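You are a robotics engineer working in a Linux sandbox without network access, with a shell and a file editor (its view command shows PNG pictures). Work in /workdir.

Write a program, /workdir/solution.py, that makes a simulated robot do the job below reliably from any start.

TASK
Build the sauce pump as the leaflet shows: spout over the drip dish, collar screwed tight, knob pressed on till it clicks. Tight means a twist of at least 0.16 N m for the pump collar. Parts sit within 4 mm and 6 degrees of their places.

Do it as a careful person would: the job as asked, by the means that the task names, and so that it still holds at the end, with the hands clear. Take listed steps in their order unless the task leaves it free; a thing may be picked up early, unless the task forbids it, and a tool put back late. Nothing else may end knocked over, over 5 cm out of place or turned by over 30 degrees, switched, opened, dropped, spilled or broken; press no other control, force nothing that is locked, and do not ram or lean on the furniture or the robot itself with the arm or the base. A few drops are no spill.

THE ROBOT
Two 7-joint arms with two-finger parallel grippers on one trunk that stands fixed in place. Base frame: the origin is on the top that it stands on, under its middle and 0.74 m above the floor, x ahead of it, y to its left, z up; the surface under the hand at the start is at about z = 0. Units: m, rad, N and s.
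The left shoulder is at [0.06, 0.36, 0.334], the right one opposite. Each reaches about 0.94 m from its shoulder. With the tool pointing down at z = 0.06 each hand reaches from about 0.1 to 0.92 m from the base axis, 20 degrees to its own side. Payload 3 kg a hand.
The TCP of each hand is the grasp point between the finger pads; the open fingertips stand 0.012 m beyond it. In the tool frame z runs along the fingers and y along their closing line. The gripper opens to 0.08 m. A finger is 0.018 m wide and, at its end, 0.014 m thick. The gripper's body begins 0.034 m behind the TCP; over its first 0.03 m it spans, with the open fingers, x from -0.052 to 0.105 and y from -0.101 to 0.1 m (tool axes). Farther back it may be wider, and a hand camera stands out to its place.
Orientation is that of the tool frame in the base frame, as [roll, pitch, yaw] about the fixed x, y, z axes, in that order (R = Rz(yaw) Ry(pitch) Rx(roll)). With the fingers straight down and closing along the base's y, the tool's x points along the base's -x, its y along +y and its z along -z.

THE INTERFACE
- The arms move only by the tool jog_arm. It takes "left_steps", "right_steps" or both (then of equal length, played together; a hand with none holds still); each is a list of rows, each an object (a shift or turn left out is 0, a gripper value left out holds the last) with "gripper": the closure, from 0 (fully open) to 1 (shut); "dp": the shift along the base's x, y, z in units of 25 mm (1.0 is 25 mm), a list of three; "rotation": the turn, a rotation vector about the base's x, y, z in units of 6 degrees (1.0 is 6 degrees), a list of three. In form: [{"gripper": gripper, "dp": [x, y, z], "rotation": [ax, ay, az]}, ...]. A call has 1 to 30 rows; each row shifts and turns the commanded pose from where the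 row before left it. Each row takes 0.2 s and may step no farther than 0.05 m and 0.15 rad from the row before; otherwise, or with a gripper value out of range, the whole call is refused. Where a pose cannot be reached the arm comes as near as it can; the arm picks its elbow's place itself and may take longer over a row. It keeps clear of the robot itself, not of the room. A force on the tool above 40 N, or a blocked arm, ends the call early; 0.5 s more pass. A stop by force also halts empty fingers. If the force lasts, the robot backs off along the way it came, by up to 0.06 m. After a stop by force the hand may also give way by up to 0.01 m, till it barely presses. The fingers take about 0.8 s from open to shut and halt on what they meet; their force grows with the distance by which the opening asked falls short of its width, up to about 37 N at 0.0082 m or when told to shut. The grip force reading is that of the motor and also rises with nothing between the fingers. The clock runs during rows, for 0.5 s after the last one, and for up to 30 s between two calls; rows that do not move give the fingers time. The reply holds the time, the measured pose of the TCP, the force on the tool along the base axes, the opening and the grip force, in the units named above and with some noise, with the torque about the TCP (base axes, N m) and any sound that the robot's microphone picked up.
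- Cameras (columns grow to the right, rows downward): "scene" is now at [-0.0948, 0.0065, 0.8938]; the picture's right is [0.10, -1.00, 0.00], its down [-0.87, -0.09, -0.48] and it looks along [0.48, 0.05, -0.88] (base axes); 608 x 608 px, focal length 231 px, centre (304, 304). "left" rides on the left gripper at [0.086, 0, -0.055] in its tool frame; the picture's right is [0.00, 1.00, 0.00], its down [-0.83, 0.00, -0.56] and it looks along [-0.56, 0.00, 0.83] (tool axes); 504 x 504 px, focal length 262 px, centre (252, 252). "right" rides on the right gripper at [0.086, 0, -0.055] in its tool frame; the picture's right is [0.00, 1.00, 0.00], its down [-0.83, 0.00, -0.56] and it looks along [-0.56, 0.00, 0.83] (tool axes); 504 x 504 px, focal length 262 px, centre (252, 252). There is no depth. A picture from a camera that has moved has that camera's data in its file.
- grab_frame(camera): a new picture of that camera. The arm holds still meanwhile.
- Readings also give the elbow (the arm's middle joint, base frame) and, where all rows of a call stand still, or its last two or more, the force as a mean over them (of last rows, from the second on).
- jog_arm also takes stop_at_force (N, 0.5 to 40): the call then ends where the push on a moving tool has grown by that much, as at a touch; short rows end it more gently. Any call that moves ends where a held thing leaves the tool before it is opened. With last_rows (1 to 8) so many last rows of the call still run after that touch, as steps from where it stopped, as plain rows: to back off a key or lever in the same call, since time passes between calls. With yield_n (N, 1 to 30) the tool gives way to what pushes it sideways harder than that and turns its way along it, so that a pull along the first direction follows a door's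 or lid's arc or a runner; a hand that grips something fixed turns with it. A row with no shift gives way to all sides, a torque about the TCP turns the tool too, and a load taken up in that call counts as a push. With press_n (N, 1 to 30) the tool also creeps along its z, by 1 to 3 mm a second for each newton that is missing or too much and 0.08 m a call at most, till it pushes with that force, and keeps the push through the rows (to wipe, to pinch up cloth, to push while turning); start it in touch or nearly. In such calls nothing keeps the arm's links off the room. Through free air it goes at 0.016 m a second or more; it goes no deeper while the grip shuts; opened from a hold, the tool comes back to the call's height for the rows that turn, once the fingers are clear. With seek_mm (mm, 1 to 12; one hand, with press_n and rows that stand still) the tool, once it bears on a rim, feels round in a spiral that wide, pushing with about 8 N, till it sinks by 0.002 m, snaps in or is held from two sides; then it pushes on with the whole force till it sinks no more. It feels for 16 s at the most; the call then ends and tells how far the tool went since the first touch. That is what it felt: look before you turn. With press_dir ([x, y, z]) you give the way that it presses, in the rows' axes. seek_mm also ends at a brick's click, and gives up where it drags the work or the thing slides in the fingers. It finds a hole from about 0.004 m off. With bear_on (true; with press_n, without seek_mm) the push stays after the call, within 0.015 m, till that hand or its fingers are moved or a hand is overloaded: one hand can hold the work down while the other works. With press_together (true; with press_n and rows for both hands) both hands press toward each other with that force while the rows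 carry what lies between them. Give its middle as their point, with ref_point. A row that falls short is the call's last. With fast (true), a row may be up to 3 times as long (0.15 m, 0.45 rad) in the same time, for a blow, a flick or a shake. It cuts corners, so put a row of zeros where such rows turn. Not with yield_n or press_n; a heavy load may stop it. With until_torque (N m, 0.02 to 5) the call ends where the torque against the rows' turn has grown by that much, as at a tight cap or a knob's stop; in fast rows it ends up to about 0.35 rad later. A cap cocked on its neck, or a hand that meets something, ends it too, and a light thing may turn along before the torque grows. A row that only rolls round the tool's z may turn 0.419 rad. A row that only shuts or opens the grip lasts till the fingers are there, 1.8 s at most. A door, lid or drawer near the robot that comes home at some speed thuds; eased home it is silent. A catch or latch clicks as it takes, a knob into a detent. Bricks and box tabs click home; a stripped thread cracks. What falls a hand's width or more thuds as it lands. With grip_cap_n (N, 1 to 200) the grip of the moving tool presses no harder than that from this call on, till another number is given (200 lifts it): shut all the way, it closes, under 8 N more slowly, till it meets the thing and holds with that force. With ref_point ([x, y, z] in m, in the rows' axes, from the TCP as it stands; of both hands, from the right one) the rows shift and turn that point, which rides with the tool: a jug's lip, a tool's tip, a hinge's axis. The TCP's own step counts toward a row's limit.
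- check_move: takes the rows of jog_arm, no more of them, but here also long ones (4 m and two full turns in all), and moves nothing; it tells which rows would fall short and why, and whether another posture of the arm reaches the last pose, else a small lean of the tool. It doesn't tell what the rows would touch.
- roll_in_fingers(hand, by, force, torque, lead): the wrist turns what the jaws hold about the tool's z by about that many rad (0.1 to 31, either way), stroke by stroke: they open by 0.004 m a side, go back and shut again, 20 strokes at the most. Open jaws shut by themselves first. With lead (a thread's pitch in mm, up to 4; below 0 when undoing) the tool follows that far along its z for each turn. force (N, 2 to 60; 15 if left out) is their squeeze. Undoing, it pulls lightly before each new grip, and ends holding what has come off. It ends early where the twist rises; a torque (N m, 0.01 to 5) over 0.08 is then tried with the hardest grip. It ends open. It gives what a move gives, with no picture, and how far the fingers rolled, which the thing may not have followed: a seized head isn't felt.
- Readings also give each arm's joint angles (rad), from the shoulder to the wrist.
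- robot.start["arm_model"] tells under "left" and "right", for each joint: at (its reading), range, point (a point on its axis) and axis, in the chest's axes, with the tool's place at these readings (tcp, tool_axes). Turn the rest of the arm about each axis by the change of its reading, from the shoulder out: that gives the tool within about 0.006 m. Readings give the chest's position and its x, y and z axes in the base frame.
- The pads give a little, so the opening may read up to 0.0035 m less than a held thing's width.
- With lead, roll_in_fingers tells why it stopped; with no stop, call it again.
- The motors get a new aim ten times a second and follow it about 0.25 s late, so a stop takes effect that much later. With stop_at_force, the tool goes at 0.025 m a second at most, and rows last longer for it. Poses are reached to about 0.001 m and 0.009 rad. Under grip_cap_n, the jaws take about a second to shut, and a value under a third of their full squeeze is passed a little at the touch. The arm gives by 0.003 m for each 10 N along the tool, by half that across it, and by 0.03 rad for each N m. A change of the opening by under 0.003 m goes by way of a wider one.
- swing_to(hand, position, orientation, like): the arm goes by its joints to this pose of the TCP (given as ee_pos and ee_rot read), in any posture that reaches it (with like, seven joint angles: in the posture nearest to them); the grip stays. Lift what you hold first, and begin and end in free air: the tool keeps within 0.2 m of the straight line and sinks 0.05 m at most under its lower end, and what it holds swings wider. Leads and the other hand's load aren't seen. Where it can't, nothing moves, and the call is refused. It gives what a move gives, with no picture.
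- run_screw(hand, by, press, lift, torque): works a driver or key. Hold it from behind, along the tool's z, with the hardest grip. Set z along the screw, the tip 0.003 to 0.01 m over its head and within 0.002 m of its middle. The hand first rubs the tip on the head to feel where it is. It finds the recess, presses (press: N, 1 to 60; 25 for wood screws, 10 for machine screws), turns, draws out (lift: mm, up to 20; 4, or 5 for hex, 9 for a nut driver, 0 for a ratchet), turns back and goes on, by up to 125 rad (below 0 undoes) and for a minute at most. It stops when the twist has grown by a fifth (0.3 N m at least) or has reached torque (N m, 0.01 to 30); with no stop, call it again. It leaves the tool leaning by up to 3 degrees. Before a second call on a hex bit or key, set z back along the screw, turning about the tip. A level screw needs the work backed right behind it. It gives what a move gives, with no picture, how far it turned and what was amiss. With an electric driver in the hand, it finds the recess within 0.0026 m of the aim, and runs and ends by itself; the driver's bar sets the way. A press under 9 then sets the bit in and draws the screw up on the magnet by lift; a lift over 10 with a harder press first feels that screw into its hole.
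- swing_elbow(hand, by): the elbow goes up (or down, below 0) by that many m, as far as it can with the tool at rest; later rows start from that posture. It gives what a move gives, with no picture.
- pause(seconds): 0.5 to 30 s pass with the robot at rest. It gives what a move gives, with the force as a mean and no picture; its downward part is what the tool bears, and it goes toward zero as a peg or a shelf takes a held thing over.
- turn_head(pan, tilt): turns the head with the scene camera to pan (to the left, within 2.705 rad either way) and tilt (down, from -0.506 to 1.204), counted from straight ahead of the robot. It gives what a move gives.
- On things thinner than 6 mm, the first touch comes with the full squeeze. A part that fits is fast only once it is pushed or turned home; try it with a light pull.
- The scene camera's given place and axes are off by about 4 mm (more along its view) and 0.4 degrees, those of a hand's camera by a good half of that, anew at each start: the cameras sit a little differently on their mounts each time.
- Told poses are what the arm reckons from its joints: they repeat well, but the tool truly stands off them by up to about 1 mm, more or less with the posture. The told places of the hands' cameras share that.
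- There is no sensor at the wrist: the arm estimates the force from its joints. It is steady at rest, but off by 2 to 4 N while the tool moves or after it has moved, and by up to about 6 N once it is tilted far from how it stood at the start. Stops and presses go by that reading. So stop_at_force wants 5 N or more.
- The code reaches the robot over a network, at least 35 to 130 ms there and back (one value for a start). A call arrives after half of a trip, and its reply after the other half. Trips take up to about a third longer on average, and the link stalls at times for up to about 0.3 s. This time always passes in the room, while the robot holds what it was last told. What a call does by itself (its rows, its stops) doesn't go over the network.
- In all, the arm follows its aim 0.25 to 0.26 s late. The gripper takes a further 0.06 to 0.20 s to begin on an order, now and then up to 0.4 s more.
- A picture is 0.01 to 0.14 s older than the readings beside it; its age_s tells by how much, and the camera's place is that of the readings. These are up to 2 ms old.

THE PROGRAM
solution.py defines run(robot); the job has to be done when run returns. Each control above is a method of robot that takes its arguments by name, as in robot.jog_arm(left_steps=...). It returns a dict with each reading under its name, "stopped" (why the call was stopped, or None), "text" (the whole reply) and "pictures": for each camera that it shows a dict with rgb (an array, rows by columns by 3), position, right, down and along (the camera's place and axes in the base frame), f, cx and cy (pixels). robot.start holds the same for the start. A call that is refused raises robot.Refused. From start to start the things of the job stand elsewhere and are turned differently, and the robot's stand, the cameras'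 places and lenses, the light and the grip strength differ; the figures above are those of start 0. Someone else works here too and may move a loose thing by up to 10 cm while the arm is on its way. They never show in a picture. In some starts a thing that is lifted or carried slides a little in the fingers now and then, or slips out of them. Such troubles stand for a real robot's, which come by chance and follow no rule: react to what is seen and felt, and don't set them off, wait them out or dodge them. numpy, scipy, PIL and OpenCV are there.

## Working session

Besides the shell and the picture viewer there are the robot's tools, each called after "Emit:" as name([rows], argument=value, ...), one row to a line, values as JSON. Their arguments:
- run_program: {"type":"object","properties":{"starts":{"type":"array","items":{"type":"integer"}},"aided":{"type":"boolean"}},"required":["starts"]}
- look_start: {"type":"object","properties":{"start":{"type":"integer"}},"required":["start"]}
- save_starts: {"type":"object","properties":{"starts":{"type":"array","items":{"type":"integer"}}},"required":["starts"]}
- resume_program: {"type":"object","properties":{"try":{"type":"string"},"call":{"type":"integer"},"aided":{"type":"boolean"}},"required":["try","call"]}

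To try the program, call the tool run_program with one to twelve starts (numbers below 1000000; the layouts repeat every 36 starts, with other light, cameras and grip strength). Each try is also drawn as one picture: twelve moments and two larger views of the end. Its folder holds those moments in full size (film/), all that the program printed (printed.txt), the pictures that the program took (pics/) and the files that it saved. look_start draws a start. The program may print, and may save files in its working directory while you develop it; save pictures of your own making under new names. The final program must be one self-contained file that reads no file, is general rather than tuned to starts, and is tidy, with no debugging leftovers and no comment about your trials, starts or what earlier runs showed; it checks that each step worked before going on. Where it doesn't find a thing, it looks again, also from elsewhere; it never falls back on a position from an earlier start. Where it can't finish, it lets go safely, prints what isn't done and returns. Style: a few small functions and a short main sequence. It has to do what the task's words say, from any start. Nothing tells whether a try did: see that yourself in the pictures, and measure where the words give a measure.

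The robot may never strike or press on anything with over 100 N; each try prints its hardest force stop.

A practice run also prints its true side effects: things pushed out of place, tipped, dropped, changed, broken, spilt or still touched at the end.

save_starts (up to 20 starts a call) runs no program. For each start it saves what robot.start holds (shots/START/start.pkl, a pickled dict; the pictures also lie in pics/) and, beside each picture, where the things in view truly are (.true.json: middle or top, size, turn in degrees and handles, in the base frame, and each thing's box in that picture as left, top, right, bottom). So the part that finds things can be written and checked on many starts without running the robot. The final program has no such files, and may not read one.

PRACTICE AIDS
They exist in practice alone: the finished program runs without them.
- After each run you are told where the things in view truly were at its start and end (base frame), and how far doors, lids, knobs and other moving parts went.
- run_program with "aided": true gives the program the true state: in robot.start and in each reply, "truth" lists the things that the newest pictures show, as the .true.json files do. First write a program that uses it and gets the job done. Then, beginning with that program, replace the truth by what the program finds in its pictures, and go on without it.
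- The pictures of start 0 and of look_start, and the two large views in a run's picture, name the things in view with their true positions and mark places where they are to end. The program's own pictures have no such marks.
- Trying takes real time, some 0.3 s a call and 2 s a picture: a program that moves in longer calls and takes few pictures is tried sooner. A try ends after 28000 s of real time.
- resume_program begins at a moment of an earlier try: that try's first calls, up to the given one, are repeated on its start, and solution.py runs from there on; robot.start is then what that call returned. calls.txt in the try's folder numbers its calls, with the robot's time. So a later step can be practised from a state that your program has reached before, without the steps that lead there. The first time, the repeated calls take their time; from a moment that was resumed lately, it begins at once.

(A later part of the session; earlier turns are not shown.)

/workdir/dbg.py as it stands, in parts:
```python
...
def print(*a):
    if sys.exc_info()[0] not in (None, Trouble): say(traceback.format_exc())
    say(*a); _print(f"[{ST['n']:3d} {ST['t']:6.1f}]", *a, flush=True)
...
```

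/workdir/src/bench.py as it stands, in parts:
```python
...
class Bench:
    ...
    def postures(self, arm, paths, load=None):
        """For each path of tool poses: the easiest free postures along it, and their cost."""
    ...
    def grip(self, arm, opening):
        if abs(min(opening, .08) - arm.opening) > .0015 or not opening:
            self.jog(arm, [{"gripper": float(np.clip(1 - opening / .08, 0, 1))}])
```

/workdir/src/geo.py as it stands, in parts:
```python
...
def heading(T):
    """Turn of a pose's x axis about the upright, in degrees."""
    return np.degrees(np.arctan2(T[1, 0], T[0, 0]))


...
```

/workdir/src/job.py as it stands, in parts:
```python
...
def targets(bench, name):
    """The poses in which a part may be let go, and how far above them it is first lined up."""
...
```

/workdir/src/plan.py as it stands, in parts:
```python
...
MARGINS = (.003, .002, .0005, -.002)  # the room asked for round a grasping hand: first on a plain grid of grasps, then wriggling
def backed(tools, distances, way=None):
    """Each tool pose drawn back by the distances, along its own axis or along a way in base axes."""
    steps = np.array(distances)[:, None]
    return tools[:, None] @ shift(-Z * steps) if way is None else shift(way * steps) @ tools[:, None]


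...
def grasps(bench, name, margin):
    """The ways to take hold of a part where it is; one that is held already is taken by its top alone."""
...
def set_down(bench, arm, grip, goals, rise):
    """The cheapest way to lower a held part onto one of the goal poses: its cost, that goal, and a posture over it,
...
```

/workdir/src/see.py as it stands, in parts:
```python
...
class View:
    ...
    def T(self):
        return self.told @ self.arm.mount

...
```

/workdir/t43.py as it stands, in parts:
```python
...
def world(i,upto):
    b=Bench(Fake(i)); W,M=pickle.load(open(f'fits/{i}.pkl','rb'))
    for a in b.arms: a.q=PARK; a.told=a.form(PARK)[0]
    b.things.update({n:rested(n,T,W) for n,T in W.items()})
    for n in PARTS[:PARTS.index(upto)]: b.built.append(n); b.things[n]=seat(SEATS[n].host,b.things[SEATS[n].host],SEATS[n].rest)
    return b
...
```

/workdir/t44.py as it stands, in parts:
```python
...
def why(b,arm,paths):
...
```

```bash
cd /workdir && W=200 ./lg 045 179 162 9999 "choose|barred|Mishap|=====|verdict" | uniq -c | head -90; echo; W=200 ./lg 045 143 0 9999 "choose|barred|Mishap|=====|verdict" | uniq -c | head -70
```

```text
      1 [162 326.4] choose ball 0.003 0.4s None
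      1 [162 326.4] choose ball 0.002 1.0s None
      1 [162 326.4] choose ball 0.000 1.0s None
      1 [162 326.4] choose ball -0.002 1.1s None
      9 [162 326.4] barred left [-0.55 0.01 -0.83]
      4 [162 326.4] barred left [-0.69 -0.19 -0.7]
      1 [162 326.4] barred left [-0.55 0.01 -0.83]
      4 [162 326.4] barred left [-0.69 -0.19 -0.7]
      1 [162 326.4] barred left [-0.55 0.01 -0.83]
      1 [162 326.4] barred left [-0.69 -0.19 -0.7]
      4 [162 326.4] barred left [-0.55 0.01 -0.83]
      1 [162 326.4] barred left [-0.69 -0.19 -0.7]
      1 [162 326.4] barred left [-0.55 0.01 -0.83]
      3 [162 326.4] barred left [-0.69 -0.19 -0.7]
      1 [162 326.4] barred left [-0.55 0.01 -0.83]
      2 [162 326.4] barred left [-0.69 -0.19 -0.7]
      1 [162 326.4] choose spring 0.003 11.2s ('right', 'axis', array([-0.44, -0.2 , -0.88]), 'open', 44, 'final', 1.85)
      1 [174 376.2] verdict right [0.025 -0.101 0. -0. -0. 0.6] every row is in reach
      1 [188 408.3] Mishap: no hand can take hold of the ball.
      1 [218 447.3] choose ball 0.003 0.4s ('right', 'axis', array([-0.26, -0.01, -0.97]), 'open', 34, 'final', 3.44)
      1 [246 500.9] ===== install spring
      1 [246 500.9] choose spring 0.003 1.1s ('right', 'axis', array([-0.18, 0.18, -0.97]), 'open', 44, 'final', 0.66)
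      1 [272 547.9] ===== install plunger
      1 [272 547.9] choose plunger 0.003 2.0s ('left', 'axis', array([-0.13, 0.23, -0.96]), 'open', 30, 'final', 0.64)
      1 [298 595.7] ===== install collar
      1 [298 595.7] barred right [-0.07 -0.23 -0.97]
      1 [298 595.7] barred right [-0.13 -0.21 -0.97]
      1 [298 595.7] barred right [-0. -0.24 -0.97]
      1 [298 595.7] choose collar 0.003 1.8s None
      1 [298 595.7] choose collar 0.002 2.8s None
      1 [298 595.7] choose collar 0.000 2.8s None
      1 [298 595.7] choose collar -0.002 2.8s None
      1 [298 595.7] Mishap: no hand can take hold of the collar.
      1 [298 595.7] barred right [-0.07 -0.23 -0.97]
      1 [298 595.7] barred right [-0.13 -0.21 -0.97]
      1 [298 595.7] barred right [-0. -0.24 -0.97]
      1 [298 595.7] choose collar 0.003 1.7s None
      1 [298 595.7] choose collar 0.002 2.8s None
      1 [298 595.7] choose collar 0.000 2.8s None
      1 [298 595.7] choose collar -0.002 2.8s None

      1 [1 1.8] ===== install jar
      1 [23 33.8] choose jar 0.003 0.6s ('right', 'axis', array([-0.16, 0.21, -0.97]), 'open', 76, 'final', 0.66)
      1 [45 102.6] ===== install body
      1 [45 102.6] choose body 0.003 0.5s ('right', 'axis', array([-0. , 0.05, -1.]), 'open', 51, 'PASS', 1.56)
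      1 [58 127.6] choose body 0.003 0.3s ('left', 'axis', array([-0.07, -0.25, -0.97]), 'open', 53, 'final', 0.64)
      1 [81 171.2] ===== install ball
      1 [81 171.2] choose ball 0.003 0.6s None
      1 [81 171.2] choose ball 0.002 1.8s None
      1 [81 171.2] choose ball 0.000 1.8s None
      1 [81 171.2] choose ball -0.002 2.0s None
      1 [81 171.2] Mishap: no hand can take hold of the ball.
      1 [81 171.2] choose ball 0.003 0.6s None
      1 [81 171.2] choose ball 0.002 2.0s None
      1 [81 171.2] choose ball 0.000 2.0s None
      1 [81 171.2] choose ball -0.002 1.8s None
      6 [81 171.2] barred left [-0.72 -0.14 -0.68]
      3 [81 171.2] barred left [-0.84 -0.24 -0.48]
      1 [81 171.2] barred left [-0.72 -0.14 -0.68]
      1 [81 171.2] barred left [-0.84 -0.24 -0.48]
      1 [81 171.2] barred left [-0.72 -0.14 -0.68]
      1 [81 171.2] barred left [-0.8 -0.52 -0.3]
      1 [81 171.2] barred right [-0.89 -0.07 -0.44]
      1 [81 171.2] barred left [-0.8 -0.52 -0.3]
      2 [81 171.2] barred right [-0.8 -0.52 -0.3]
      3 [81 171.2] barred right [-0.89 -0.07 -0.44]
      1 [81 171.2] barred right [-0.8 -0.52 -0.3]
      1 [81 171.2] barred right [-0.89 -0.07 -0.44]
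      1 [81 171.2] barred left [-0.8 -0.52 -0.3]
      2 [81 171.2] barred right [-0.89 -0.07 -0.44]
      4 [81 171.2] barred right [-0.8 -0.52 -0.3]
      1 [81 171.2] choose spring 0.003 4.9s None
      1 [81 171.2] choose spring 0.002 1.2s None
      1 [81 171.2] choose spring 0.000 1.1s None
      1 [81 171.2] choose spring -0.002 0.9s None
      1 [86 226.8] Mishap: no hand can take hold of the spring.
      1 [116 269.9] choose ball 0.003 0.4s None
      1 [116 269.9] choose ball 0.002 1.2s None
      1 [116 269.9] choose ball 0.000 1.2s None
      1 [116 269.9] choose ball -0.002 1.2s None
      1 [116 269.9] barred left [-0.21 -0.72 -0.66]
      1 [116 269.9] barred right [-0.34 -0.69 -0.64]
      1 [116 269.9] barred left [-0.09 -0.76 -0.64]
      1 [116 269.9] barred left [-0.21 -0.72 -0.66]
      1 [116 269.9] barred left [-0.09 -0.76 -0.64]
      2 [116 269.9] barred left [-0.31 -0.25 -0.92]
      2 [116 269.9] barred left [-0.33 -0.48 -0.81]
      1 [116 269.9] choose spring 0.003 0.9s ('left', 'axis', array([-0.26, 0. , -0.97]), 'open', 44, 'PASS', 2.78)
      1 [122 299.5] Mishap: the hand is blocked on its way to the spring.
      1 [154 346.0] choose ball 0.003 0.5s None
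      1 [154 346.0] choose ball 0.002 1.2s None
      1 [154 346.0] choose ball 0.000 1.2s None
      1 [154 346.0] choose ball -0.002 1.3s None
      2 [154 346.0] barred left [-0.2 -0.76 -0.62]
      1 [154 346.0] barred left [-0.31 -0.3 -0.9]
      1 [154 346.0] choose spring 0.003 0.5s ('left', 'axis', array([-0.27, -0.05, -0.96]), 'open', 36, 'PASS', 2.52)
      1 [160 374.0] Mishap: the hand is blocked on its way to the spring.
      1 [192 418.2] choose ball 0.003 0.5s None
      1 [192 418.2] choose ball 0.002 1.3s None
      1 [192 418.2] choose ball 0.000 1.3s None
      1 [192 418.2] choose ball -0.002 1.3s None
      1 [192 418.2] barred right [-0.32 -0.72 -0.62]
      1 [192 418.2] barred left [-0.2 -0.75 -0.63]
      1 [192 418.2] barred left [-0.32 -0.72 -0.62]
      1 [192 418.2] barred right [-0.32 -0.72 -0.62]
      1 [192 418.2] barred left [-0.33 -0.52 -0.79]
      1 [192 418.2] choose spring 0.003 0.8s ('left', 'axis', array([-0.27, -0.04, -0.96]), 'open', 44, 'PASS', 3.76)
      1 [199 447.7] Mishap: the hand is blocked on its way to the spring.
      1 [232 497.8] choose ball 0.003 0.5s None
      1 [232 497.8] choose ball 0.002 1.3s None
      1 [232 497.8] choose ball 0.000 1.3s None
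```

```bash
cd /workdir && cat t43.py t44.py; cat ev2.py; ls runs/045_start179 runs/045_start179/film | head -40; cat src/things.py
```

```text
import os; os.environ['OMP_NUM_THREADS']=os.environ['OPENBLAS_NUM_THREADS']='1'
exec(open('dev2.py').read())
Bench.barred=lambda *a: False
def world(i,upto):
    b=Bench(Fake(i)); W,M=pickle.load(open(f'fits/{i}.pkl','rb'))
    for a in b.arms: a.q=PARK; a.told=a.form(PARK)[0]
    b.things.update({n:rested(n,T,W) for n,T in W.items()})
    for n in PARTS[:PARTS.index(upto)]: b.built.append(n); b.things[n]=seat(SEATS[n].host,b.things[SEATS[n].host],SEATS[n].rest)
    return b
if 't43' in sys.argv[0]:
  for i,n in ((28,'spring'),(35,'ball')):
    b=world(i,n); print(i,n,b.things[n].round(2))
    for m in MARGINS:
        found=list(grasps(b,n,m)); tools=np.array([g.tool for g in found]).reshape(-1,4,4)
        print(m,len(found),sum(g.grip.final for g in found))
        if found:
            paths = np.concatenate([backed(tools, [0, .035, .07]), backed(tools, [.03, .06], Z)], 1)
            for arm in b.arms:
                tr,c=b.postures(arm,paths); print('  ',arm.hand,(c<np.inf).sum(),[(g.grip.final,g.tool[:3,2].round(2),g.tool[:3,0].round(2),round(float(x),1)) for g,x in zip(found,c) if x<np.inf][:4])
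    p,pr=shoves(b,n); print('shoves',len(p),pr[:3])
    if len(p):
        for arm in b.arms: tr,c=b.postures(arm,p); print('  ',arm.hand,(c<np.inf).sum(),c.min())
exec(open('t43.py').read())
src=open('src/arm.py').read(); src=src[src.index('def arm_room'):].replace('def arm_room','def terms').replace('return np.concatenate(rooms, -1).min(-1)','return np.stack([r.min(-1) for r in rooms],-1)'); exec(src)
def why(b,arm,paths):
    n=len(paths); seeds = np.tile(SEEDS, (len(paths), 1)); paths = np.repeat(paths, len(SEEDS), 0)
    way = paths[:, 0, :2, 3] - .2 * paths[:, 0, :2, 2] - arm.points[0, :2]
    seeds[:, 0] += np.arctan2(way[:, 1], way[:, 0]) * arm.axes[0, 2]
    q, ok = arm.solve(paths[:, 0], seeds, easing=22); ok0=ok.copy()
    track = np.repeat(q[:, None], paths.shape[1], 1)
    for i in range(1, paths.shape[1]):
        track[ok, i], reached = arm.solve(paths[ok, i], track[ok, i - 1])
        ok[ok] = reached & (np.abs(track[ok, i] - track[ok, i - 1]).max(1) < .7)
    print(arm.hand,'ik0',ok0.sum(),'ik',ok.sum(),'of',len(ok))
    if not ok.any(): return
    names=['bounds']+list(b.things)+['otherhand','trunk','otherarm','self','hbounds','hand-arms','hand-hand','hand-trunk']
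    R=terms(arm,track[ok],gripper(60),None,b.other(arm),PARK,b.obstacles()).min(1)
    for k in np.argsort(-R.min(1))[:6]:
        print('   ',paths[ok][k,0,:3,2].round(2),paths[ok][k,0,:3,0].round(2),track[ok][k,0].round(2),{n:round(float(r),3) for n,r in zip(names,R[k]) if r<.012})
if 't44' in sys.argv[0]:
  for i,n in ((28,'spring'),(35,'ball')):
    b=world(i,n); print(i,n,b.arms[0].low,b.arms[0].high)
    for m in MARGINS[:2]:
        found=list(grasps(b,n,m)); tools=np.array([g.tool for g in found]).reshape(-1,4,4)
        print(m,len(found),sum(g.grip.final for g in found)); print(np.c_[tools[:,:3,2],tools[:,:3,0]].round(2)[::max(1,len(found)//10)])
        paths = np.concatenate([backed(tools, [0, .035, .07]), backed(tools, [.03, .06], Z)], 1)
        for arm in b.arms: why(b,arm,paths)
# offline planner test on the fitted worlds with a teleporting robot
import os; os.environ['OMP_NUM_THREADS']=os.environ['OPENBLAS_NUM_THREADS']='1'
exec(open('dev2.py').read()); cv2.setNumThreads(1)
NS=[0]
Bench.barred=lambda *a: False
def swing(self,arm,a,b): arm.q=b; arm.told=arm.form(b)[0]; NS[0]+=1
Bench.swing=swing
def tele(arm,T): q,ok=arm.solve(T[None],arm.q[None],rounds=15); arm.q=q[0]; arm.told=T; return ok[0]
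def deg(c): return round(float(np.degrees(np.arccos(np.clip(c,-1,1)))))
def plan_for(b,n):
    for k,j in enumerate(MARGINS):
        p=choose(b,n,j)
        if p: return p,k
    raise Trouble('NOGRASP')
for i in map(int,sys.argv[1:]):
    b=Bench(Fake(i)); W,M=pickle.load(open(f'fits/{i}.pkl','rb')); out=[]; t0=time.time()
    for a in b.arms: swing(b,a,0,PARK)
    b.things.update({n:rested(n,T,W) for n,T in W.items()})
    for n in PARTS:
        t1=time.time(); NS[0]=0; txt=n[:2]+':'
        if n in os.environ.get('ONLY',n):
          try:
            (a,g,q),k=plan_for(b,n); b.travel(b.other(a),PARK); a.opening=g.opening/1000; b.travel(a,q); tele(a,g.tool); a.opening=g.grip.width/1000
            a.load=g.grip; del b.things[n]; tele(a,shift(.06*Z)@a.T); txt+=f"{a.hand[0]}{deg(-g.tool[2,2])}{'j'*k} c{g.cost:.1f}"
            if not g.grip.final:
                b.travel(a,offering(b,a)); b.things[n]=a.T@a.load.pose; txt+=f' PASS z{inv(g.grip.pose)[2,3]*1000:.0f} th{deg(-g.grip.pose[2,2])} lean{deg(b.things[n][2,2])} '; o=a
                (a,g,q),k=plan_for(b,n); a.opening=g.opening/1000; b.travel(a,q); tele(a,g.tool); a.opening=g.grip.width/1000
                a.load=g.grip; del b.things[n]; o.load=None; o.opening+=.011; tele(o,o.T@shift(-.07*Z)); b.travel(o,PARK); txt+=f"{a.hand[0]}{deg(-g.tool[2,2])}{'j'*k} c{g.cost:.1f}"
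            c,goal,q2=set_down(b,a,a.load,*targets(b,n)); b.travel(a,q2); T=goal@inv(g.grip.pose); tele(a,T); a.load=None; a.opening+=.01; tele(a,T@shift(-.07*Z))
            txt+=f">{deg(-T[2,2])*int(np.sign(T[2,0]+1e-6))}+{c:.1f} s{NS[0]}"+(f' {time.time()-t1:.0f}s' if time.time()-t1>6 else '')
          except Trouble as e: txt+=f' TROUBLE {e}'; [swing(b,a,0,PARK) for a in b.arms]; [setattr(a,'load',None) for a in b.arms]
          out.append(txt)
        b.built.append(n); b.things[n]=seat(SEATS[n].host,b.things[SEATS[n].host],SEATS[n].rest)
    print(i,f'{time.time()-t0:.0f}s',' | '.join(out),flush=True)
if sys.argv[1:] and "ev2" in sys.argv[0]: import resource; print("MB",resource.getrusage(0).ru_maxrss//1000)
runs/045_start179:
calls.txt
film
film.png
full.txt
log.pkl
pics
printed.txt
solution.py

runs/045_start179/film:
00_0s.png
01_23s.png
02_69s.png
03_96s.png
04_123s.png
05_154s.png
06_194s.png
07_262s.png
08_324s.png
09_404s.png
10_512s.png
11_627s.png


# ---------------------------------------------------------------- the things of the job

def both(piece, axis):
    return [piece, piece * (1 - 2 * axis)]


SHAPES = {
    "leaflet": Shape([np.array([[x, y, z] for y in (-210, 210) for x, z in ((-94, 0), (-91, 0), (41, 265), (44, 265))])],
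                     bulk=[np.vstack([rect(95, 211, 0), rect(28, 211, 267, 69)])], pitch=20),
    "board": Shape([block(99.8, 104.7, 0, 6.5)], bulk=[block(100, 105, 0, 8)], pitch=10),
    "cup": Shape([drum(24, 8, 46.5)], loops=[(ring(17.7, 46.5), Z)], bulk=[drum(24, 8, 48)]),
    "peg": Shape([drum(7.4, 8, 27.5)], pitch=4),
    "press": Shape([block(49.2, 119, 0, 17.5), *both(drum(5, 17.5, 102, 0, 100)[::2], Y)],
                   bulk=[block(50, 120, 0, 24), *both(drum(7, 20, 102, 0, 100)[::2], Y)], pitch=10),
    "stand": Shape([block(98.3, 68.4, 0, 13, 29), block(63.2, 32.3, 13, 98.1)],
                   loops=[(rect(61.5, 30.5, 98.1), Z), (ring(28, 17, 97.5), Z)],
                   bulk=[block(100, 70, 0, 15, 29), drum(29, 13, 18, 97.5)[::2], block(64, 33, 13, 100)], pitch=8),
    "jar": Shape([np.vstack([rounded(57.7, 26.4, .3, 4), rounded(59.8, 28.9, 114.7, 4)])],
                 hollow=[rect(54.5, 23.5, 3), rect(56.7, 26.2, 114.8)],
                 bulk=[*both(np.vstack([rect(55, 1.5, 0, 0, 25), rect(57, 1.4, 115, 0, 27.6)]), Y), block(55, 24, 0, 3),
                       *both(np.vstack([rect(1.5, 24, 0, 56), rect(1.5, 26.5, 115, 58.3)]), X)], pitch=7),
    "body": Shape([drum(16.7, 0, 139.5), block(61.9, 29, 103, 106)], loops=[(ring(14.4, 139.5), Z)],
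                  pipes=pipe(4.8, (52, 106), (52, 122), (58, 128), (92, 128), (98, 122), (98, 110)) + both(block(4, 23, 95, 103, 50), X)),
    "ball": Shape([np.vstack([ring(8 * np.cos(a), 8 + 8 * np.sin(a), n=16) for a in np.linspace(-1.4, 1.4, 9)])]),
    "spring": Shape([drum(12.8, 0, 75)], pitch=4),
    "plunger": Shape([drum(14.2, 0, 14.5), drum(5.6, 14.5, 91), drum(3.5, 91, 103.5)], pitch=4),
    "collar": Shape([drum(23.1, 0, 17.5)], loops=[(ring(6.9, 17.5), Z), (ring(18, 0), -Z)]),
    "knob": Shape([drum(11, 0, 13), np.vstack([ring(11, 13), drum(19, 15.4, 24.2), ring(10, 28.4), ring(3, 29)])],
                  loops=[(ring(5, 0), -Z)]),
}
SHAPES["second board"] = SHAPES["board"]
SHAPES["unseen"] = Shape([block(350, 700, 0, 150, 400), np.vstack([rect(160, 450, 0, 540), rect(110, 450, 275, 590)])], pitch=50)
WIRE = np.array([(11.8 * np.cos(2 * np.pi * t), 11.8 * np.sin(2 * np.pi * t), np.interp(t, [0, 1, 11, 12], [1.2, 3.6, 71.4, 73.8]))
                 for t in np.linspace(0, 12, 241)]) / 1000  # the middle line of the spring's wire
PARTS = ("jar", "body", "ball", "spring", "plunger", "collar", "knob")
FIXTURES = ("leaflet", "board", "second board", "press", "stand")
BENEATH = ("board", "second board", "cup", "peg")
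ALL, HALF, ONE = np.arange(0, 360, 8), np.arange(0, 180, 8), np.zeros(1)
UPRIGHT = (0, 0, ONE)
LOOKS = {  # colour, a point of that colour in mm, least score, and the ways it rests: tilts about x and y, turns on the table
    "leaflet": ("plain", (-60, 0, 66), .4, [(0, 0, np.arange(-36, 37, 4))]),
    "board": ("blue", (0, 0, 8), .3, [(0, 0, HALF)]),
    "second board": ("blue", (0, 0, 8), .3, [(0, 0, HALF)]),
    "press": ("green", (0, 0, 15), .3, [(0, 0, HALF)]),
    "stand": ("plain", (0, 0, 70), .4, [(0, 0, ALL)]),
    "jar": ("plain", (0, 0, 60), .36, [(0, 0, HALF), (91, 0, ALL), (0, 91, ALL), (180, 0, HALF)]),
    "body": ("plain", (0, 0, 100), .33, [(0, 0, ALL), (83, 0, ALL), (-83, 0, ALL), (0, -66, ALL), (0, -143, ALL), (180, 0, ALL)]),
    "cup": ("blue", (0, 22, 46), .4, [UPRIGHT]),
    "knob": ("green", (0, 0, 18), .3, [UPRIGHT, (180, 0, ONE), (62, 0, ALL[::3]), (90, 0, ALL[::3])]),
    "collar": ("plain", (0, 0, 9), .36, [UPRIGHT, (180, 0, ONE), (90, 0, ALL[::2])]),
    "plunger": ("plain", (0, 0, 8), .26, [UPRIGHT, (96, 0, ALL), (25, 0, ALL[::3]), (55, 0, ALL[::2])]),
    "spring": ("striped", (0, 0, 37), .17, [UPRIGHT, (90, 0, HALF), (25, 0, ALL[::3]), (55, 0, ALL[::2])]),
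    "ball": ("plain", (0, 0, 8), .09, [UPRIGHT]),
    "peg": ("blue", (0, 0, 27), .42, [UPRIGHT]),
}
```

View /workdir/runs/045_start179/film.png

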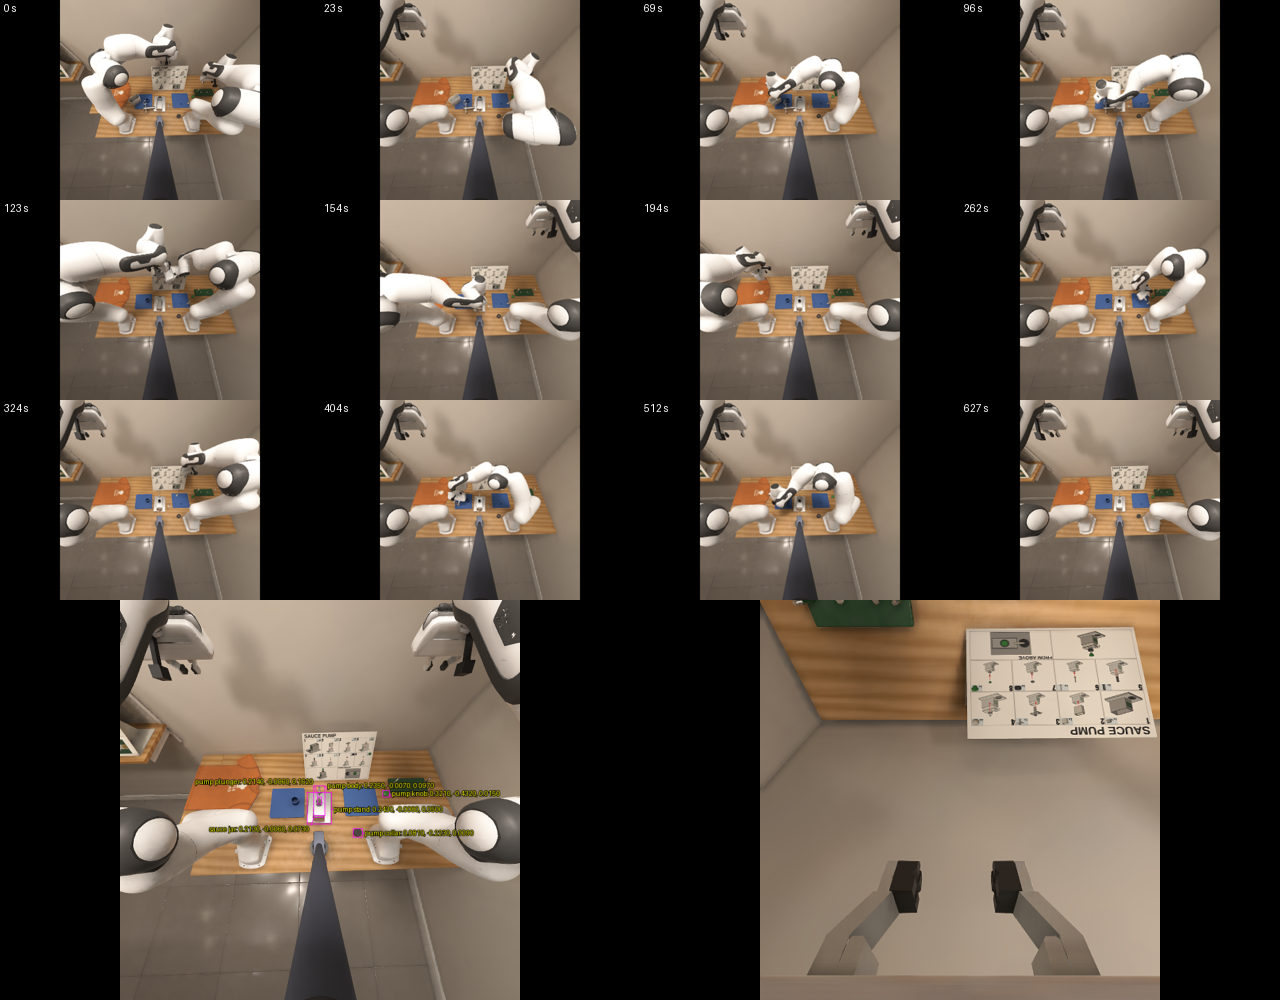

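```bash
cd /workdir && cat > t50.py <<'E'
exec(open('t44.py').read())
b=world(35,'collar'); print({n:T[:3,3].round(3) for n,T in b.things.items()}, heading(b.things['stand']))
for m in MARGINS:
    found=list(grasps(b,'collar',m)); tools=np.array([g.tool for g in found]).reshape(-1,4,4)
    print(m,len(found),sum(g.grip.final for g in found))
    if not found: continue
    paths = np.concatenate([backed(tools, [0, .035, .07]), backed(tools, [.03, .06], Z)], 1)
    for arm in b.arms:
        tr,c=b.postures(arm,paths); print('  ',arm.hand,(c<np.inf).sum())
        for g,x in sorted(((g,x) for g,x in zip(found,c) if x<np.inf),key=lambda p:p[1])[:6]:
            print('      ',g.grip.final,g.tool[:3,2].round(2),g.tool[:3,0].round(2),round(float(x),1),'down',round(float(set_down(b,arm,g.grip,*targets(b,'collar'))[0]),1))
        if m==MARGINS[0]: why(b,arm,paths)
E
python3 t50.py; grep -n "TRUNK =" -A4 src/*.py
```

```text
{'leaflet': array([ 0.532, -0.132,  0.   ]), 'board': array([ 0.282, -0.27 ,  0.   ]), 'second board': array([0.283, 0.19 , 0.   ]), 'press': array([ 0.381, -0.591,  0.   ]), 'stand': array([ 0.214, -0.006,  0.   ]), 'jar': array([ 0.214, -0.006,  0.015]), 'body': array([ 0.214, -0.006,  0.027]), 'cup': array([0.283, 0.14 , 0.   ]), 'knob': array([ 0.32 , -0.432,  0.   ]), 'collar': array([ 0.081, -0.222,  0.   ]), 'plunger': array([ 0.214, -0.006,  0.11 ]), 'spring': array([ 0.214, -0.006,  0.035]), 'ball': array([ 0.214, -0.006,  0.03 ]), 'peg': array([ 0.232, -0.269,  0.   ])} -4.164811457948771
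0.003 288 288
   left 1
       True [-0.29 -0.41 -0.86] [ 0.49  0.71 -0.5 ] 3.4 down 0.5
left ik0 1187 ik 1162 of 1728
    [-0.29 -0.41 -0.86] [ 0.49  0.71 -0.5 ] [ 0.93  0.77  0.67  2.14  1.06 -0.08 -1.88] {'trunk': 0.004, 'otherarm': 0.005}
    [-0.29 -0.41 -0.86] [ 0.49  0.71 -0.5 ] [ 0.93  0.78  0.67  2.14  1.06 -0.08 -1.89] {'trunk': 0.002, 'otherarm': 0.005}
    [ 0.21 -0.45 -0.87] [ 0.37 -0.78  0.5 ] [ 1.25  0.67  0.2   2.05 -1.9   0.26 -1.04] {'jar': -0.0, 'body': -0.003, 'trunk': -0.002, 'otherarm': -0.005, 'hand-trunk': 0.01}
    [ 0.21 -0.45 -0.87] [ 0.37 -0.78  0.5 ] [ 1.25  0.67  0.2   2.05 -1.9   0.26 -1.04] {'jar': -0.001, 'body': -0.004, 'trunk': -0.002, 'otherarm': -0.005, 'hand-trunk': 0.009}
    [-0.39 -0.32 -0.86] [ 0.66  0.56 -0.5 ] [ 1.07  0.69  0.47  2.12  0.99  0.19 -2.  ] {'jar': -0.004, 'body': -0.007, 'trunk': 0.009, 'otherarm': -0.004}
    [-0.39 -0.32 -0.86] [-0.66 -0.56  0.5 ] [1.09 0.69 0.45 2.12 1.02 0.2  1.12] {'jar': -0.004, 'body': -0.007, 'trunk': 0.009, 'otherarm': -0.006, 'hand-trunk': 0.008}
   right 3
       True [-0.1  -0.24 -0.97] [ 0.33  0.91 -0.26] 5.1 down inf
       True [-0.1  -0.24 -0.97] [ 0.33  0.91 -0.26] 5.1 down 0.8
       True [-0.16 -0.21 -0.96] [ 0.55  0.79 -0.26] 6.4 down 0.8
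right ik0 154 ik 49 of 1728
    [-0.1  -0.24 -0.97] [ 0.33  0.91 -0.26] [ 0.94  0.48  0.66  2.85  2.24 -0.24  1.26] {'trunk': 0.012}
    [-0.1  -0.24 -0.97] [ 0.33  0.91 -0.26] [ 0.91  0.48  0.68  2.85  2.25 -0.25  1.25] {'hand-arms': 0.012}
    [-0.16 -0.21 -0.96] [ 0.55  0.79 -0.26] [ 0.79  0.48  0.72  2.85  2.29 -0.23  1.38] {'jar': 0.006, 'body': 0.003, 'hand-arms': 0.006}
    [-0.16 -0.21 -0.96] [ 0.55  0.79 -0.26] [ 0.81  0.48  0.7   2.85  2.29 -0.22  1.39] {'jar': 0.004, 'body': 0.001, 'hand-arms': 0.007}
    [ 0.04 -0.25 -0.97] [-0.17  0.95 -0.26] [ 1.93  0.47 -0.66  2.85 -2.26 -0.23 -1.36] {'jar': 0.003, 'body': -0.0, 'trunk': 0.001, 'hand-arms': 0.011}
    [ 0.04 -0.25 -0.97] [-0.17  0.95 -0.26] [ 1.95  0.47 -0.68  2.85 -2.27 -0.24 -1.33] {'jar': 0.005, 'body': 0.002, 'trunk': -0.0, 'hand-arms': 0.01}
0.002 36 36
   left 0
   right 0
0.0005 36 36
   left 0
   right 0
-0.002 36 36
   left 0
   right 0
src/shape.py:137:TRUNK = Shape([drum(50, 0, 60), block(85, 28, 50, 112, -5), np.vstack([ring(20, 110), ring(50, 900, -40)])[::2]]
src/shape.py-138-              + [piece for y in (360, -360) for piece in (
src/shape.py-139-                  drum(60, 0, 280, 60, y), np.vstack([ring(72, 0, 60, y), rect(85, 97, 0, -10, y), ring(60, 140, 60, y),
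src/shape.py-140-                                                      rect(70, 55, 140, -10, y)]))], pitch=25)
```

```bash
cd /workdir && sed -i 's/^CAP = .*/CAP = 1500/' dbg.py && cat build.sh && ./build.sh && python3 -m pyflakes solution.py 2>&1 | head; wc solution.py
```

```text
#!/bin/bash
cd /workdir; cat src/{geo,shape,things,see,find,arm,bench,plan,job}.py "$@" > solution.py; python3 -c "import ast;ast.parse(open('/workdir/solution.py').read())"; wc -l solution.py
1590 solution.py
python3.13: No module named pyflakes
 1590 10944 82258 solution.py
```

Emit:
run_program(starts=[1097,1108,1109,1112,1113,1085])

```text
start 1097: the program ran to its end; ended at 575 s after 325 calls; force stops 0; side effects: none; picture: runs/046_start1097/film.png
truly, at the start (base frame, m): pump stand middle [0.316, 0.095, 0.05], turned 90.0 degrees; sauce jar middle [0.363, 0.349, 0.066], turned 177.0 degrees; pump body middle [0.163, 0.205, 0.03], turned 67.0 degrees; pump spring middle [0.289, -0.305, 0.038], turned 147.0 degrees; pump plunger middle [0.166, -0.014, 0.052], turned 108.0 degrees; pump collar middle [0.38, -0.315, 0.009], turned 172.0 degrees; pump knob middle [0.053, -0.22, 0.015], turned 33.0 degrees; pump leaflet middle [0.562, 0.135, 0.133], turned -88.0 degrees; press base middle [0.382, -0.49, 0.051], turned -90.0 degrees; pump parts board middle [0.282, -0.17, 0.014], turned -90.0 degrees; pump jar board middle [0.282, 0.29, 0.024], turned -90.0 degrees
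truly, at the end (base frame, m): pump stand middle [0.316, 0.095, 0.05], turned 90.0 degrees; sauce jar middle [0.287, 0.095, 0.073], turned 90.0 degrees; pump body middle [0.308, 0.095, 0.097], turned 91.0 degrees; pump plunger middle [0.288, 0.095, 0.162], turned 8.0 degrees; pump collar middle [0.287, 0.095, 0.163], turned 139.0 degrees; pump knob middle [0.288, 0.095, 0.217], turned -31.0 degrees
Mishap: the collar can't be set down as it is held.

start 1108: the program ran to its end; ended at 693 s after 359 calls; force stops 0; side effects: none; picture: runs/046_start1108/film.png
truly, at the start (base frame, m): pump stand middle [0.26, -0.047, 0.05], turned 96.0 degrees; sauce jar middle [0.326, 0.283, 0.066], turned 141.0 degrees; pump body middle [0.388, 0.134, 0.033], turned -108.0 degrees; pump plunger middle [0.336, -0.242, 0.06], turned 151.0 degrees; pump collar middle [0.468, -0.295, 0.009], turned 86.0 degrees; pump knob middle [0.382, -0.413, 0.015], turned 146.0 degrees; pump leaflet middle [0.607, -0.047, 0.133], turned -91.0 degrees; press base middle [0.432, -0.59, 0.051], turned -90.0 degrees; pump parts board middle [0.332, -0.27, 0.014], turned -90.0 degrees; pump jar board middle [0.332, 0.19, 0.024], turned -90.0 degrees
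truly, at the end (base frame, m): pump stand middle [0.26, -0.047, 0.05], turned 96.0 degrees; sauce jar middle [0.231, -0.051, 0.073], turned 97.0 degrees; pump body middle [0.252, -0.048, 0.097], turned 97.0 degrees; pump plunger middle [0.231, -0.051, 0.162], turned 128.0 degrees; pump collar middle [0.231, -0.051, 0.163], turned 15.0 degrees; pump knob middle [0.231, -0.051, 0.217], turned 54.0 degrees
Mishap: no hand can take hold of the spring.
Mishap: no hand can take hold of the spring.

start 1109: the program ran to its end; ended at 686 s after 424 calls; force stops 0; side effects: none; picture: runs/046_start1109/film.png
truly, at the start (base frame, m): pump stand middle [0.222, 0.11, 0.05], turned -90.0 degrees; sauce jar middle [0.281, 0.442, 0.066], turned -122.0 degrees; pump body middle [0.267, 0.238, 0.028], turned -67.0 degrees; valve ball middle [0.365, 0.139, 0.008], turned 86.0 degrees; pump spring middle [0.068, -0.158, 0.038], turned 22.0 degrees; pump plunger middle [0.253, -0.277, 0.052], turned 174.0 degrees; pump collar middle [0.157, -0.248, 0.009], turned -180.0 degrees; pump knob middle [0.241, -0.191, 0.023], turned -69.0 degrees; pump leaflet middle [0.506, 0.04, 0.133], turned -88.0 degrees; press base middle [0.332, -0.44, 0.051], turned -90.0 degrees; pump jar board middle [0.232, 0.34, 0.024], turned -90.0 degrees; pump parts board middle [0.225, -0.117, 0.014], turned -91.0 degrees
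truly, at the end (base frame, m): pump stand middle [0.222, 0.11, 0.05], turned -90.0 degrees; sauce jar middle [0.251, 0.11, 0.073], turned -91.0 degrees; pump body middle [0.23, 0.11, 0.097], turned -90.0 degrees; pump plunger middle [0.252, 0.111, 0.162], turned 130.0 degrees; pump collar middle [0.251, 0.11, 0.163], turned 121.0 degrees; pump knob middle [0.252, 0.111, 0.217], turned -94.0 degrees
Mishap: the jar has slipped out of the fingers.
Mishap: the spring doesn't go in.

start 1112: the program ran to its end; ended at 675 s after 402 calls; force stops 0; side effects: none; picture: runs/046_start1112/film.png
truly, at the start (base frame, m): pump stand middle [0.257, 0.041, 0.05], turned 86.0 degrees; sauce jar middle [0.413, 0.358, 0.064], turned -75.0 degrees; pump body middle [0.381, 0.204, 0.078], turned 57.0 degrees; valve ball middle [0.464, -0.246, 0.008], turned -5.0 degrees; pump plunger middle [0.277, -0.397, 0.01], turned -142.0 degrees; pump collar middle [0.164, -0.238, 0.009], turned 93.0 degrees; pump knob middle [0.391, -0.319, 0.023], turned -109.0 degrees; pump leaflet middle [0.588, 0.052, 0.133], turned -93.0 degrees; press base middle [0.432, -0.54, 0.051], turned -90.0 degrees; pump jar board middle [0.332, 0.24, 0.024], turned -90.0 degrees; pump parts board middle [0.332, -0.22, 0.014], turned -90.0 degrees
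truly, at the end (base frame, m): pump stand middle [0.257, 0.041, 0.05], turned 86.0 degrees; sauce jar middle [0.228, 0.043, 0.073], turned -96.0 degrees; pump body middle [0.249, 0.041, 0.097], turned 85.0 degrees; pump plunger middle [0.228, 0.043, 0.162], turned 128.0 degrees; pump collar middle [0.228, 0.043, 0.163], turned 57.0 degrees; pump knob middle [0.228, 0.043, 0.217], turned 23.0 degrees
Mishap: a move was refused: it found no way there; nothing moved.
Mishap: no hand can take hold of the spring.

start 1113: the program ran to its end; ended at 554 s after 291 calls; force stops 0; side effects: none; picture: runs/046_start1113/film.png
truly, at the start (base frame, m): pump stand middle [0.307, 0.021, 0.05], turned -96.0 degrees; sauce jar middle [0.388, 0.316, 0.066], turned 9.0 degrees; pump body middle [0.292, 0.273, 0.033], turned 170.0 degrees; pump spring middle [0.343, -0.208, 0.046], turned 95.0 degrees; pump plunger middle [0.11, -0.188, 0.052], turned -116.0 degrees; pump collar middle [0.432, -0.26, 0.009], turned -151.0 degrees; pump knob middle [0.299, -0.303, 0.023], turned -137.0 degrees; pump leaflet middle [0.553, 0.108, 0.133], turned -87.0 degrees; press base middle [0.382, -0.54, 0.051], turned -90.0 degrees; pump parts board middle [0.282, -0.22, 0.014], turned -90.0 degrees; pump jar board middle [0.296, 0.239, 0.024], turned -85.0 degrees
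truly, at the end (base frame, m): pump stand middle [0.307, 0.021, 0.05], turned -96.0 degrees; sauce jar middle [0.338, 0.018, 0.073], turned -97.0 degrees; pump body middle [0.318, 0.02, 0.097], turned -96.0 degrees; pump plunger middle [0.339, 0.018, 0.162], turned -163.0 degrees; pump collar middle [0.338, 0.018, 0.163], turned 159.0 degrees; pump knob middle [0.339, 0.018, 0.217], turned -114.0 degrees

start 1085: the program ran to its end; ended at 635 s after 372 calls; force stops 0; side effects: none; picture: runs/046_start1085/film.png
truly, at the start (base frame, m): pump stand middle [0.311, 0.071, 0.05], turned 79.0 degrees; sauce jar middle [0.232, 0.366, 0.066], turned 164.0 degrees; pump body middle [0.261, 0.24, 0.078], turned -90.0 degrees; pump spring middle [0.426, -0.249, 0.038], turned -51.0 degrees; pump plunger middle [0.158, -0.23, 0.052], turned 63.0 degrees; pump collar middle [0.177, -0.145, 0.016], turned -99.0 degrees; pump knob middle [0.346, -0.304, 0.015], turned 18.0 degrees; pump leaflet middle [0.555, 0.074, 0.133], turned -90.0 degrees; pump jar board middle [0.282, 0.29, 0.024], turned -90.0 degrees; pump parts board middle [0.282, -0.17, 0.014], turned -90.0 degrees
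truly, at the end (base frame, m): pump stand middle [0.311, 0.071, 0.05], turned 79.0 degrees; sauce jar middle [0.282, 0.077, 0.073], turned 78.0 degrees; pump body middle [0.302, 0.072, 0.097], turned 79.0 degrees; pump plunger middle [0.282, 0.076, 0.162], turned 10.0 degrees; pump collar middle [0.281, 0.076, 0.163], turned -149.0 degrees; pump knob middle [0.282, 0.076, 0.217], turned -43.0 degrees
```

View /workdir/runs/046_start1108/film.png

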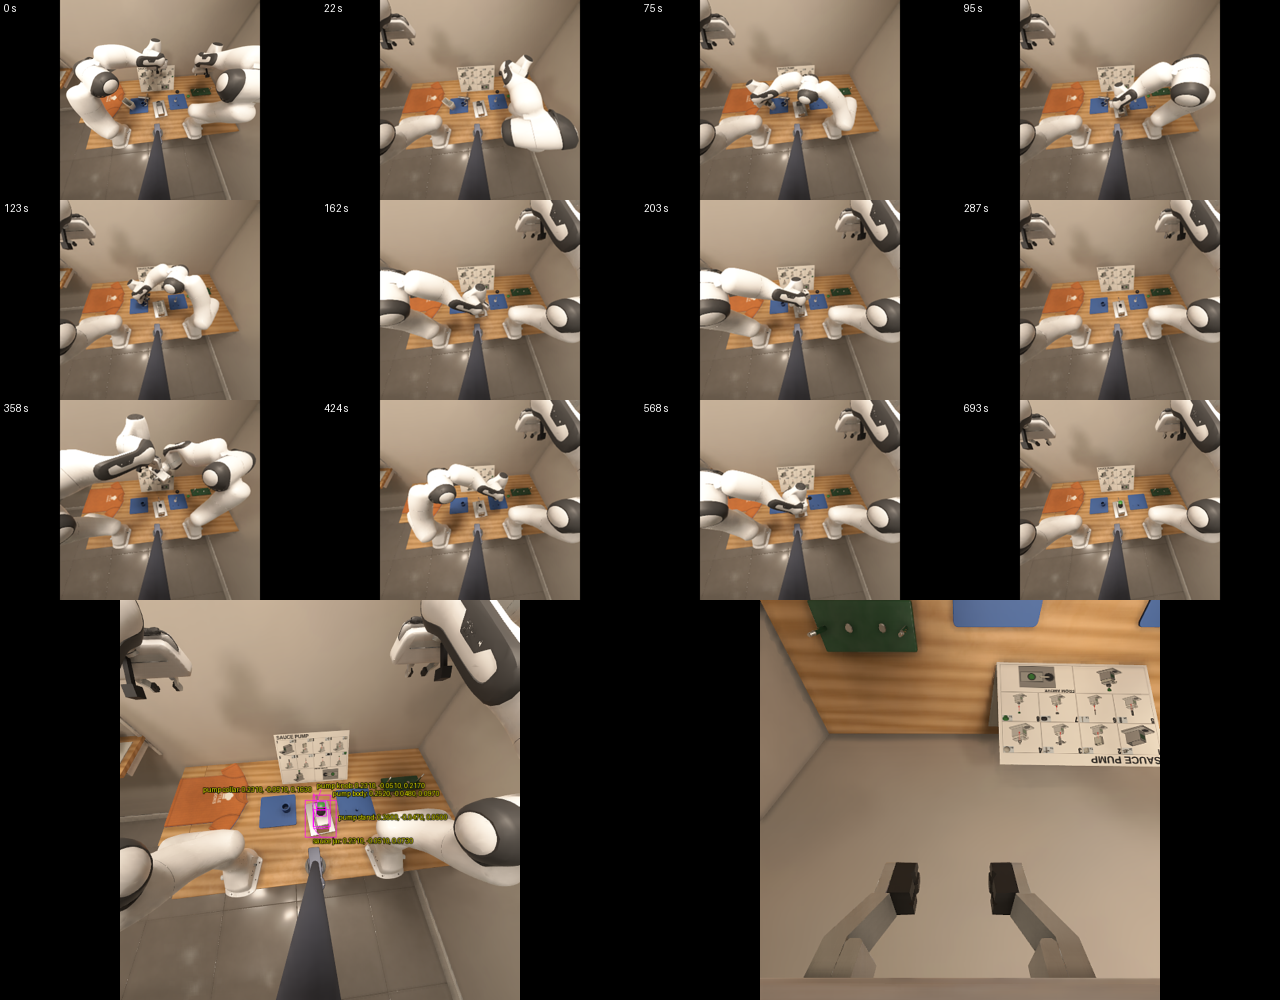

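```bash
cd /workdir; cp solution.py good_046.py; cp -r src src_046; ls runs/046_start1112; head -c 1500 runs/046_start1112/calls.txt; grep -n -i "refus" runs/046_start1112/calls.txt | head
```

```text
calls.txt
film
film.png
pics
printed.txt
solution.py
1 1.8 s jog_arm
2 3.6 s swing_to
3 5.0 s swing_to
4 8.0 s swing_to
5 8.0 s grab_frame
6 9.3 s swing_to
7 10.9 s swing_to
8 10.9 s grab_frame
9 13.5 s swing_to
10 13.6 s grab_frame
11 16.0 s swing_to
12 16.1 s grab_frame
13 18.5 s swing_to
14 21.4 s swing_to
15 21.5 s grab_frame
16 22.7 s swing_to
17 24.3 s swing_to
18 24.3 s grab_frame
19 26.9 s swing_to
20 27.0 s grab_frame
21 29.4 s swing_to
22 29.5 s grab_frame
23 31.9 s swing_to
24 61.9 s check_move
25 62.0 s check_move
26 62.0 s check_move
27 62.1 s check_move
28 62.2 s check_move
29 62.2 s check_move
30 63.5 s jog_arm
31 65.4 s swing_to
32 65.5 s grab_frame
33 66.9 s jog_arm
34 69.6 s jog_arm
35 71.3 s jog_arm
36 71.4 s grab_frame
37 74.5 s jog_arm
38 74.6 s grab_frame
39 78.9 s swing_to
40 80.9 s swing_to
41 81.9 s swing_to
42 82.0 s grab_frame
43 84.4 s jog_arm
44 88.0 s jog_arm
45 88.0 s grab_frame
46 89.0 s jog_arm
47 95.9 s jog_arm
48 96.9 s jog_arm
49 100.2 s jog_arm
50 100.3 s grab_frame
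51 103.2 s swing_to
52 107.2 s swing_to
53 107.3 s grab_frame
54 108.1 s check_move
55 108.2 s check_move
56 108.2 s check_move
57 108.3 s check_move
58 108.4 s check_move
59 108.4 s check_move
60 108.5 s check_move
61 108.6 s check_move
62 108.6 s check_move
63 108.7 s check_move
64 108.8 s check_move
65 108.8 s check_move
66 108.9 s check_move
67 108.9 s check_move
68 109.9 s jog_arm
69 114.8 s swing_to
70 114.9 s grab_frame
71 116.3 s jog_arm
72 119.0 s jog_arm
73 120.2 s jog_arm
74 120.2 s grab_frame
75 123.4 s jog_arm
76 123
```

```bash
cd /workdir && W=260 ./lg 045 143 81 124 | grep -v barred | grep -v "search" | cut -c1-260 | tail -42 | grep -v "swing_to ->" | head -40; grep -n "blocked" -B6 runs/045_start143/full.txt | grep jog | cut -c1-420 | head
```

```text
[81 171.2] choose spring -0.002 0.9s None
[83 215.7] L jog 1  1.0 -> [286.5 -299.6 143.7] w0.0 F [-1.9 -2.2 1.7] 
[84 219.1] L jog 4 [-29.6 -23.2 -58.7] {saf 8} -> [257.2 -323.4 85.3] w0.0 F [0. -3.3 1.3] 
[85 223.3] L jog 5 [-22.6 -86.6 -0.3] {saf 12} -> [234.5 -409.2 84.2] w0.0 F [1.5 -2.9 3.5] 
[86 226.8] L jog 4 [30.4 23.5 58.5] {saf 15} -> [264.9 -385.6 142.8] w0.0 F [-0.7 -3.4 1.7] 
[86 226.8] Mishap: no hand can take hold of the spring.
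[87 227.9] L jog 1  0.862 -> [264.7 -385.7 143.] w11.1 F [-0.4 -2.6 2.4] 
[88 231.3] L jog 4 [30.4 23.5 58.5] {saf 20} -> [295.2 -362.3 201.3] w11.1 F [-2.3 -4. 1.4] 
[91 237.1] L jog 1  0.0 -> [432.4 359.4 644.4] w79.9 F [0.3 -3. -0.3] 
[106 257.0] R jog 1  0.0 -> [432. -360.8 642.9] w79.7 F [0. -0.6 0.] 
[116 269.9] choose ball 0.003 0.4s None
[116 269.9] choose ball 0.002 1.2s None
[116 269.9] choose ball 0.000 1.2s None
[116 269.9] choose ball -0.002 1.2s None
[116 269.9] choose spring 0.003 0.9s ('left', 'axis', array([-0.26, 0. , -0.97]), 'open', 44, 'PASS', 2.78)
[117 289.2] L jog 1  0.450 -> [433.2 359.2 643.4] w44.0 F [-1.8 -2.7 -0.6] 
[120 296.4] #21 sight spring moved [1.5 -2.4 -0.5] [-1.3 0.1 1.2] sup 0.35 rat 0.30 | err [0.5 -2.9 1.4] tilt 80.0/99 yaw 163/175.0
[121 298.7] L jog 1 [-3.5 -0.1 -16.] {saf 15} -> [245.6 -367.5 88.] w44.0 F [0.9 -3. 0.1] 
[122 299.5] L jog 3 [-14.8 -1. -57.7] {saf 10} -> [246.3 -367.4 87.3] w44.0 F [-0.6 -2.8 -0.8] 
[122 299.5] Mishap: the hand is blocked on its way to the spring.
[123 300.5] L jog 1  0.312 -> [246.3 -367.4 87.3] w54.9 F [-0.7 -2.6 0.1] 
[124 304.0] L jog 4 [18.5 1. 67.5] {saf 20} -> [264.4 -367.3 155.5] w54.9 F [-0.3 -1. 0.7] 
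186-[117  289.2]     L jog_arm 1 [0 0 0] 0.45000000000000007  -> [433.2 359.2 643.4] w44.0 F [-1.8 -2.7 -0.6]  
190-[121  298.7]     L jog_arm 1 [ -3.5  -0.1 -16. ]  {'stop_at_force': 15} -> [ 245.6 -367.5   88. ] w44.0 F [ 0.9 -3.   0.1]  
191-[122  299.5]     L jog_arm 3 [-14.8  -1.  -57.7]  {'stop_at_force': 10} -> [ 246.3 -367.4   87.3] w44.0 F [-0.6 -2.8 -0.8]  
229-[155  365.1]     L jog_arm 1 [0 0 0] 0.55  -> [434.5 359.3 644.1] w35.6 F [-0.8 -3.2  0.4]  
233-[159  373.1]     L jog_arm 1 [ -3.7  -2.3 -14.5]  {'stop_at_force': 15} -> [ 245.7 -364.3   85.3] w35.6 F [ 1.4 -3.2  0.9]  
234-[160  374.0]     L jog_arm 3 [-15.3  -2.8 -54.5]  {'stop_at_force': 10} -> [ 245.7 -364.3   85.6] w35.6 F [ 0.8 -3.7  0.4]  
278-[198  446.9]     L jog_arm 1 [ -5.1  -0.4 -14.9]  {'stop_at_force': 15} -> [ 246.8 -365.1   88.5] w43.5 F [-1.6 -3.7  0.7]  
279-[199  447.7]     L jog_arm 3 [-16.4  -2.4 -57.3]  {'stop_at_force': 10} -> [ 246.6 -365.2   88.5] w43.5 F [-0.4 -2.3  2.2]  
320-[238  527.4]     L jog_arm 1 [ -2.6  -2.9 -14.5]  {'stop_at_force': 15} -> [ 245.9 -365.3   85. ] w43.5 F [ 1.4 -2.6  1.1]  
321-[239  528.2]     L jog_arm 3 [-15.3  -1.9 -53.5]  {'stop_at_force': 10} -> [ 245.8 -365.4   85. ] w43.5 F [ 1.2 -2.6  2.6]  
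```

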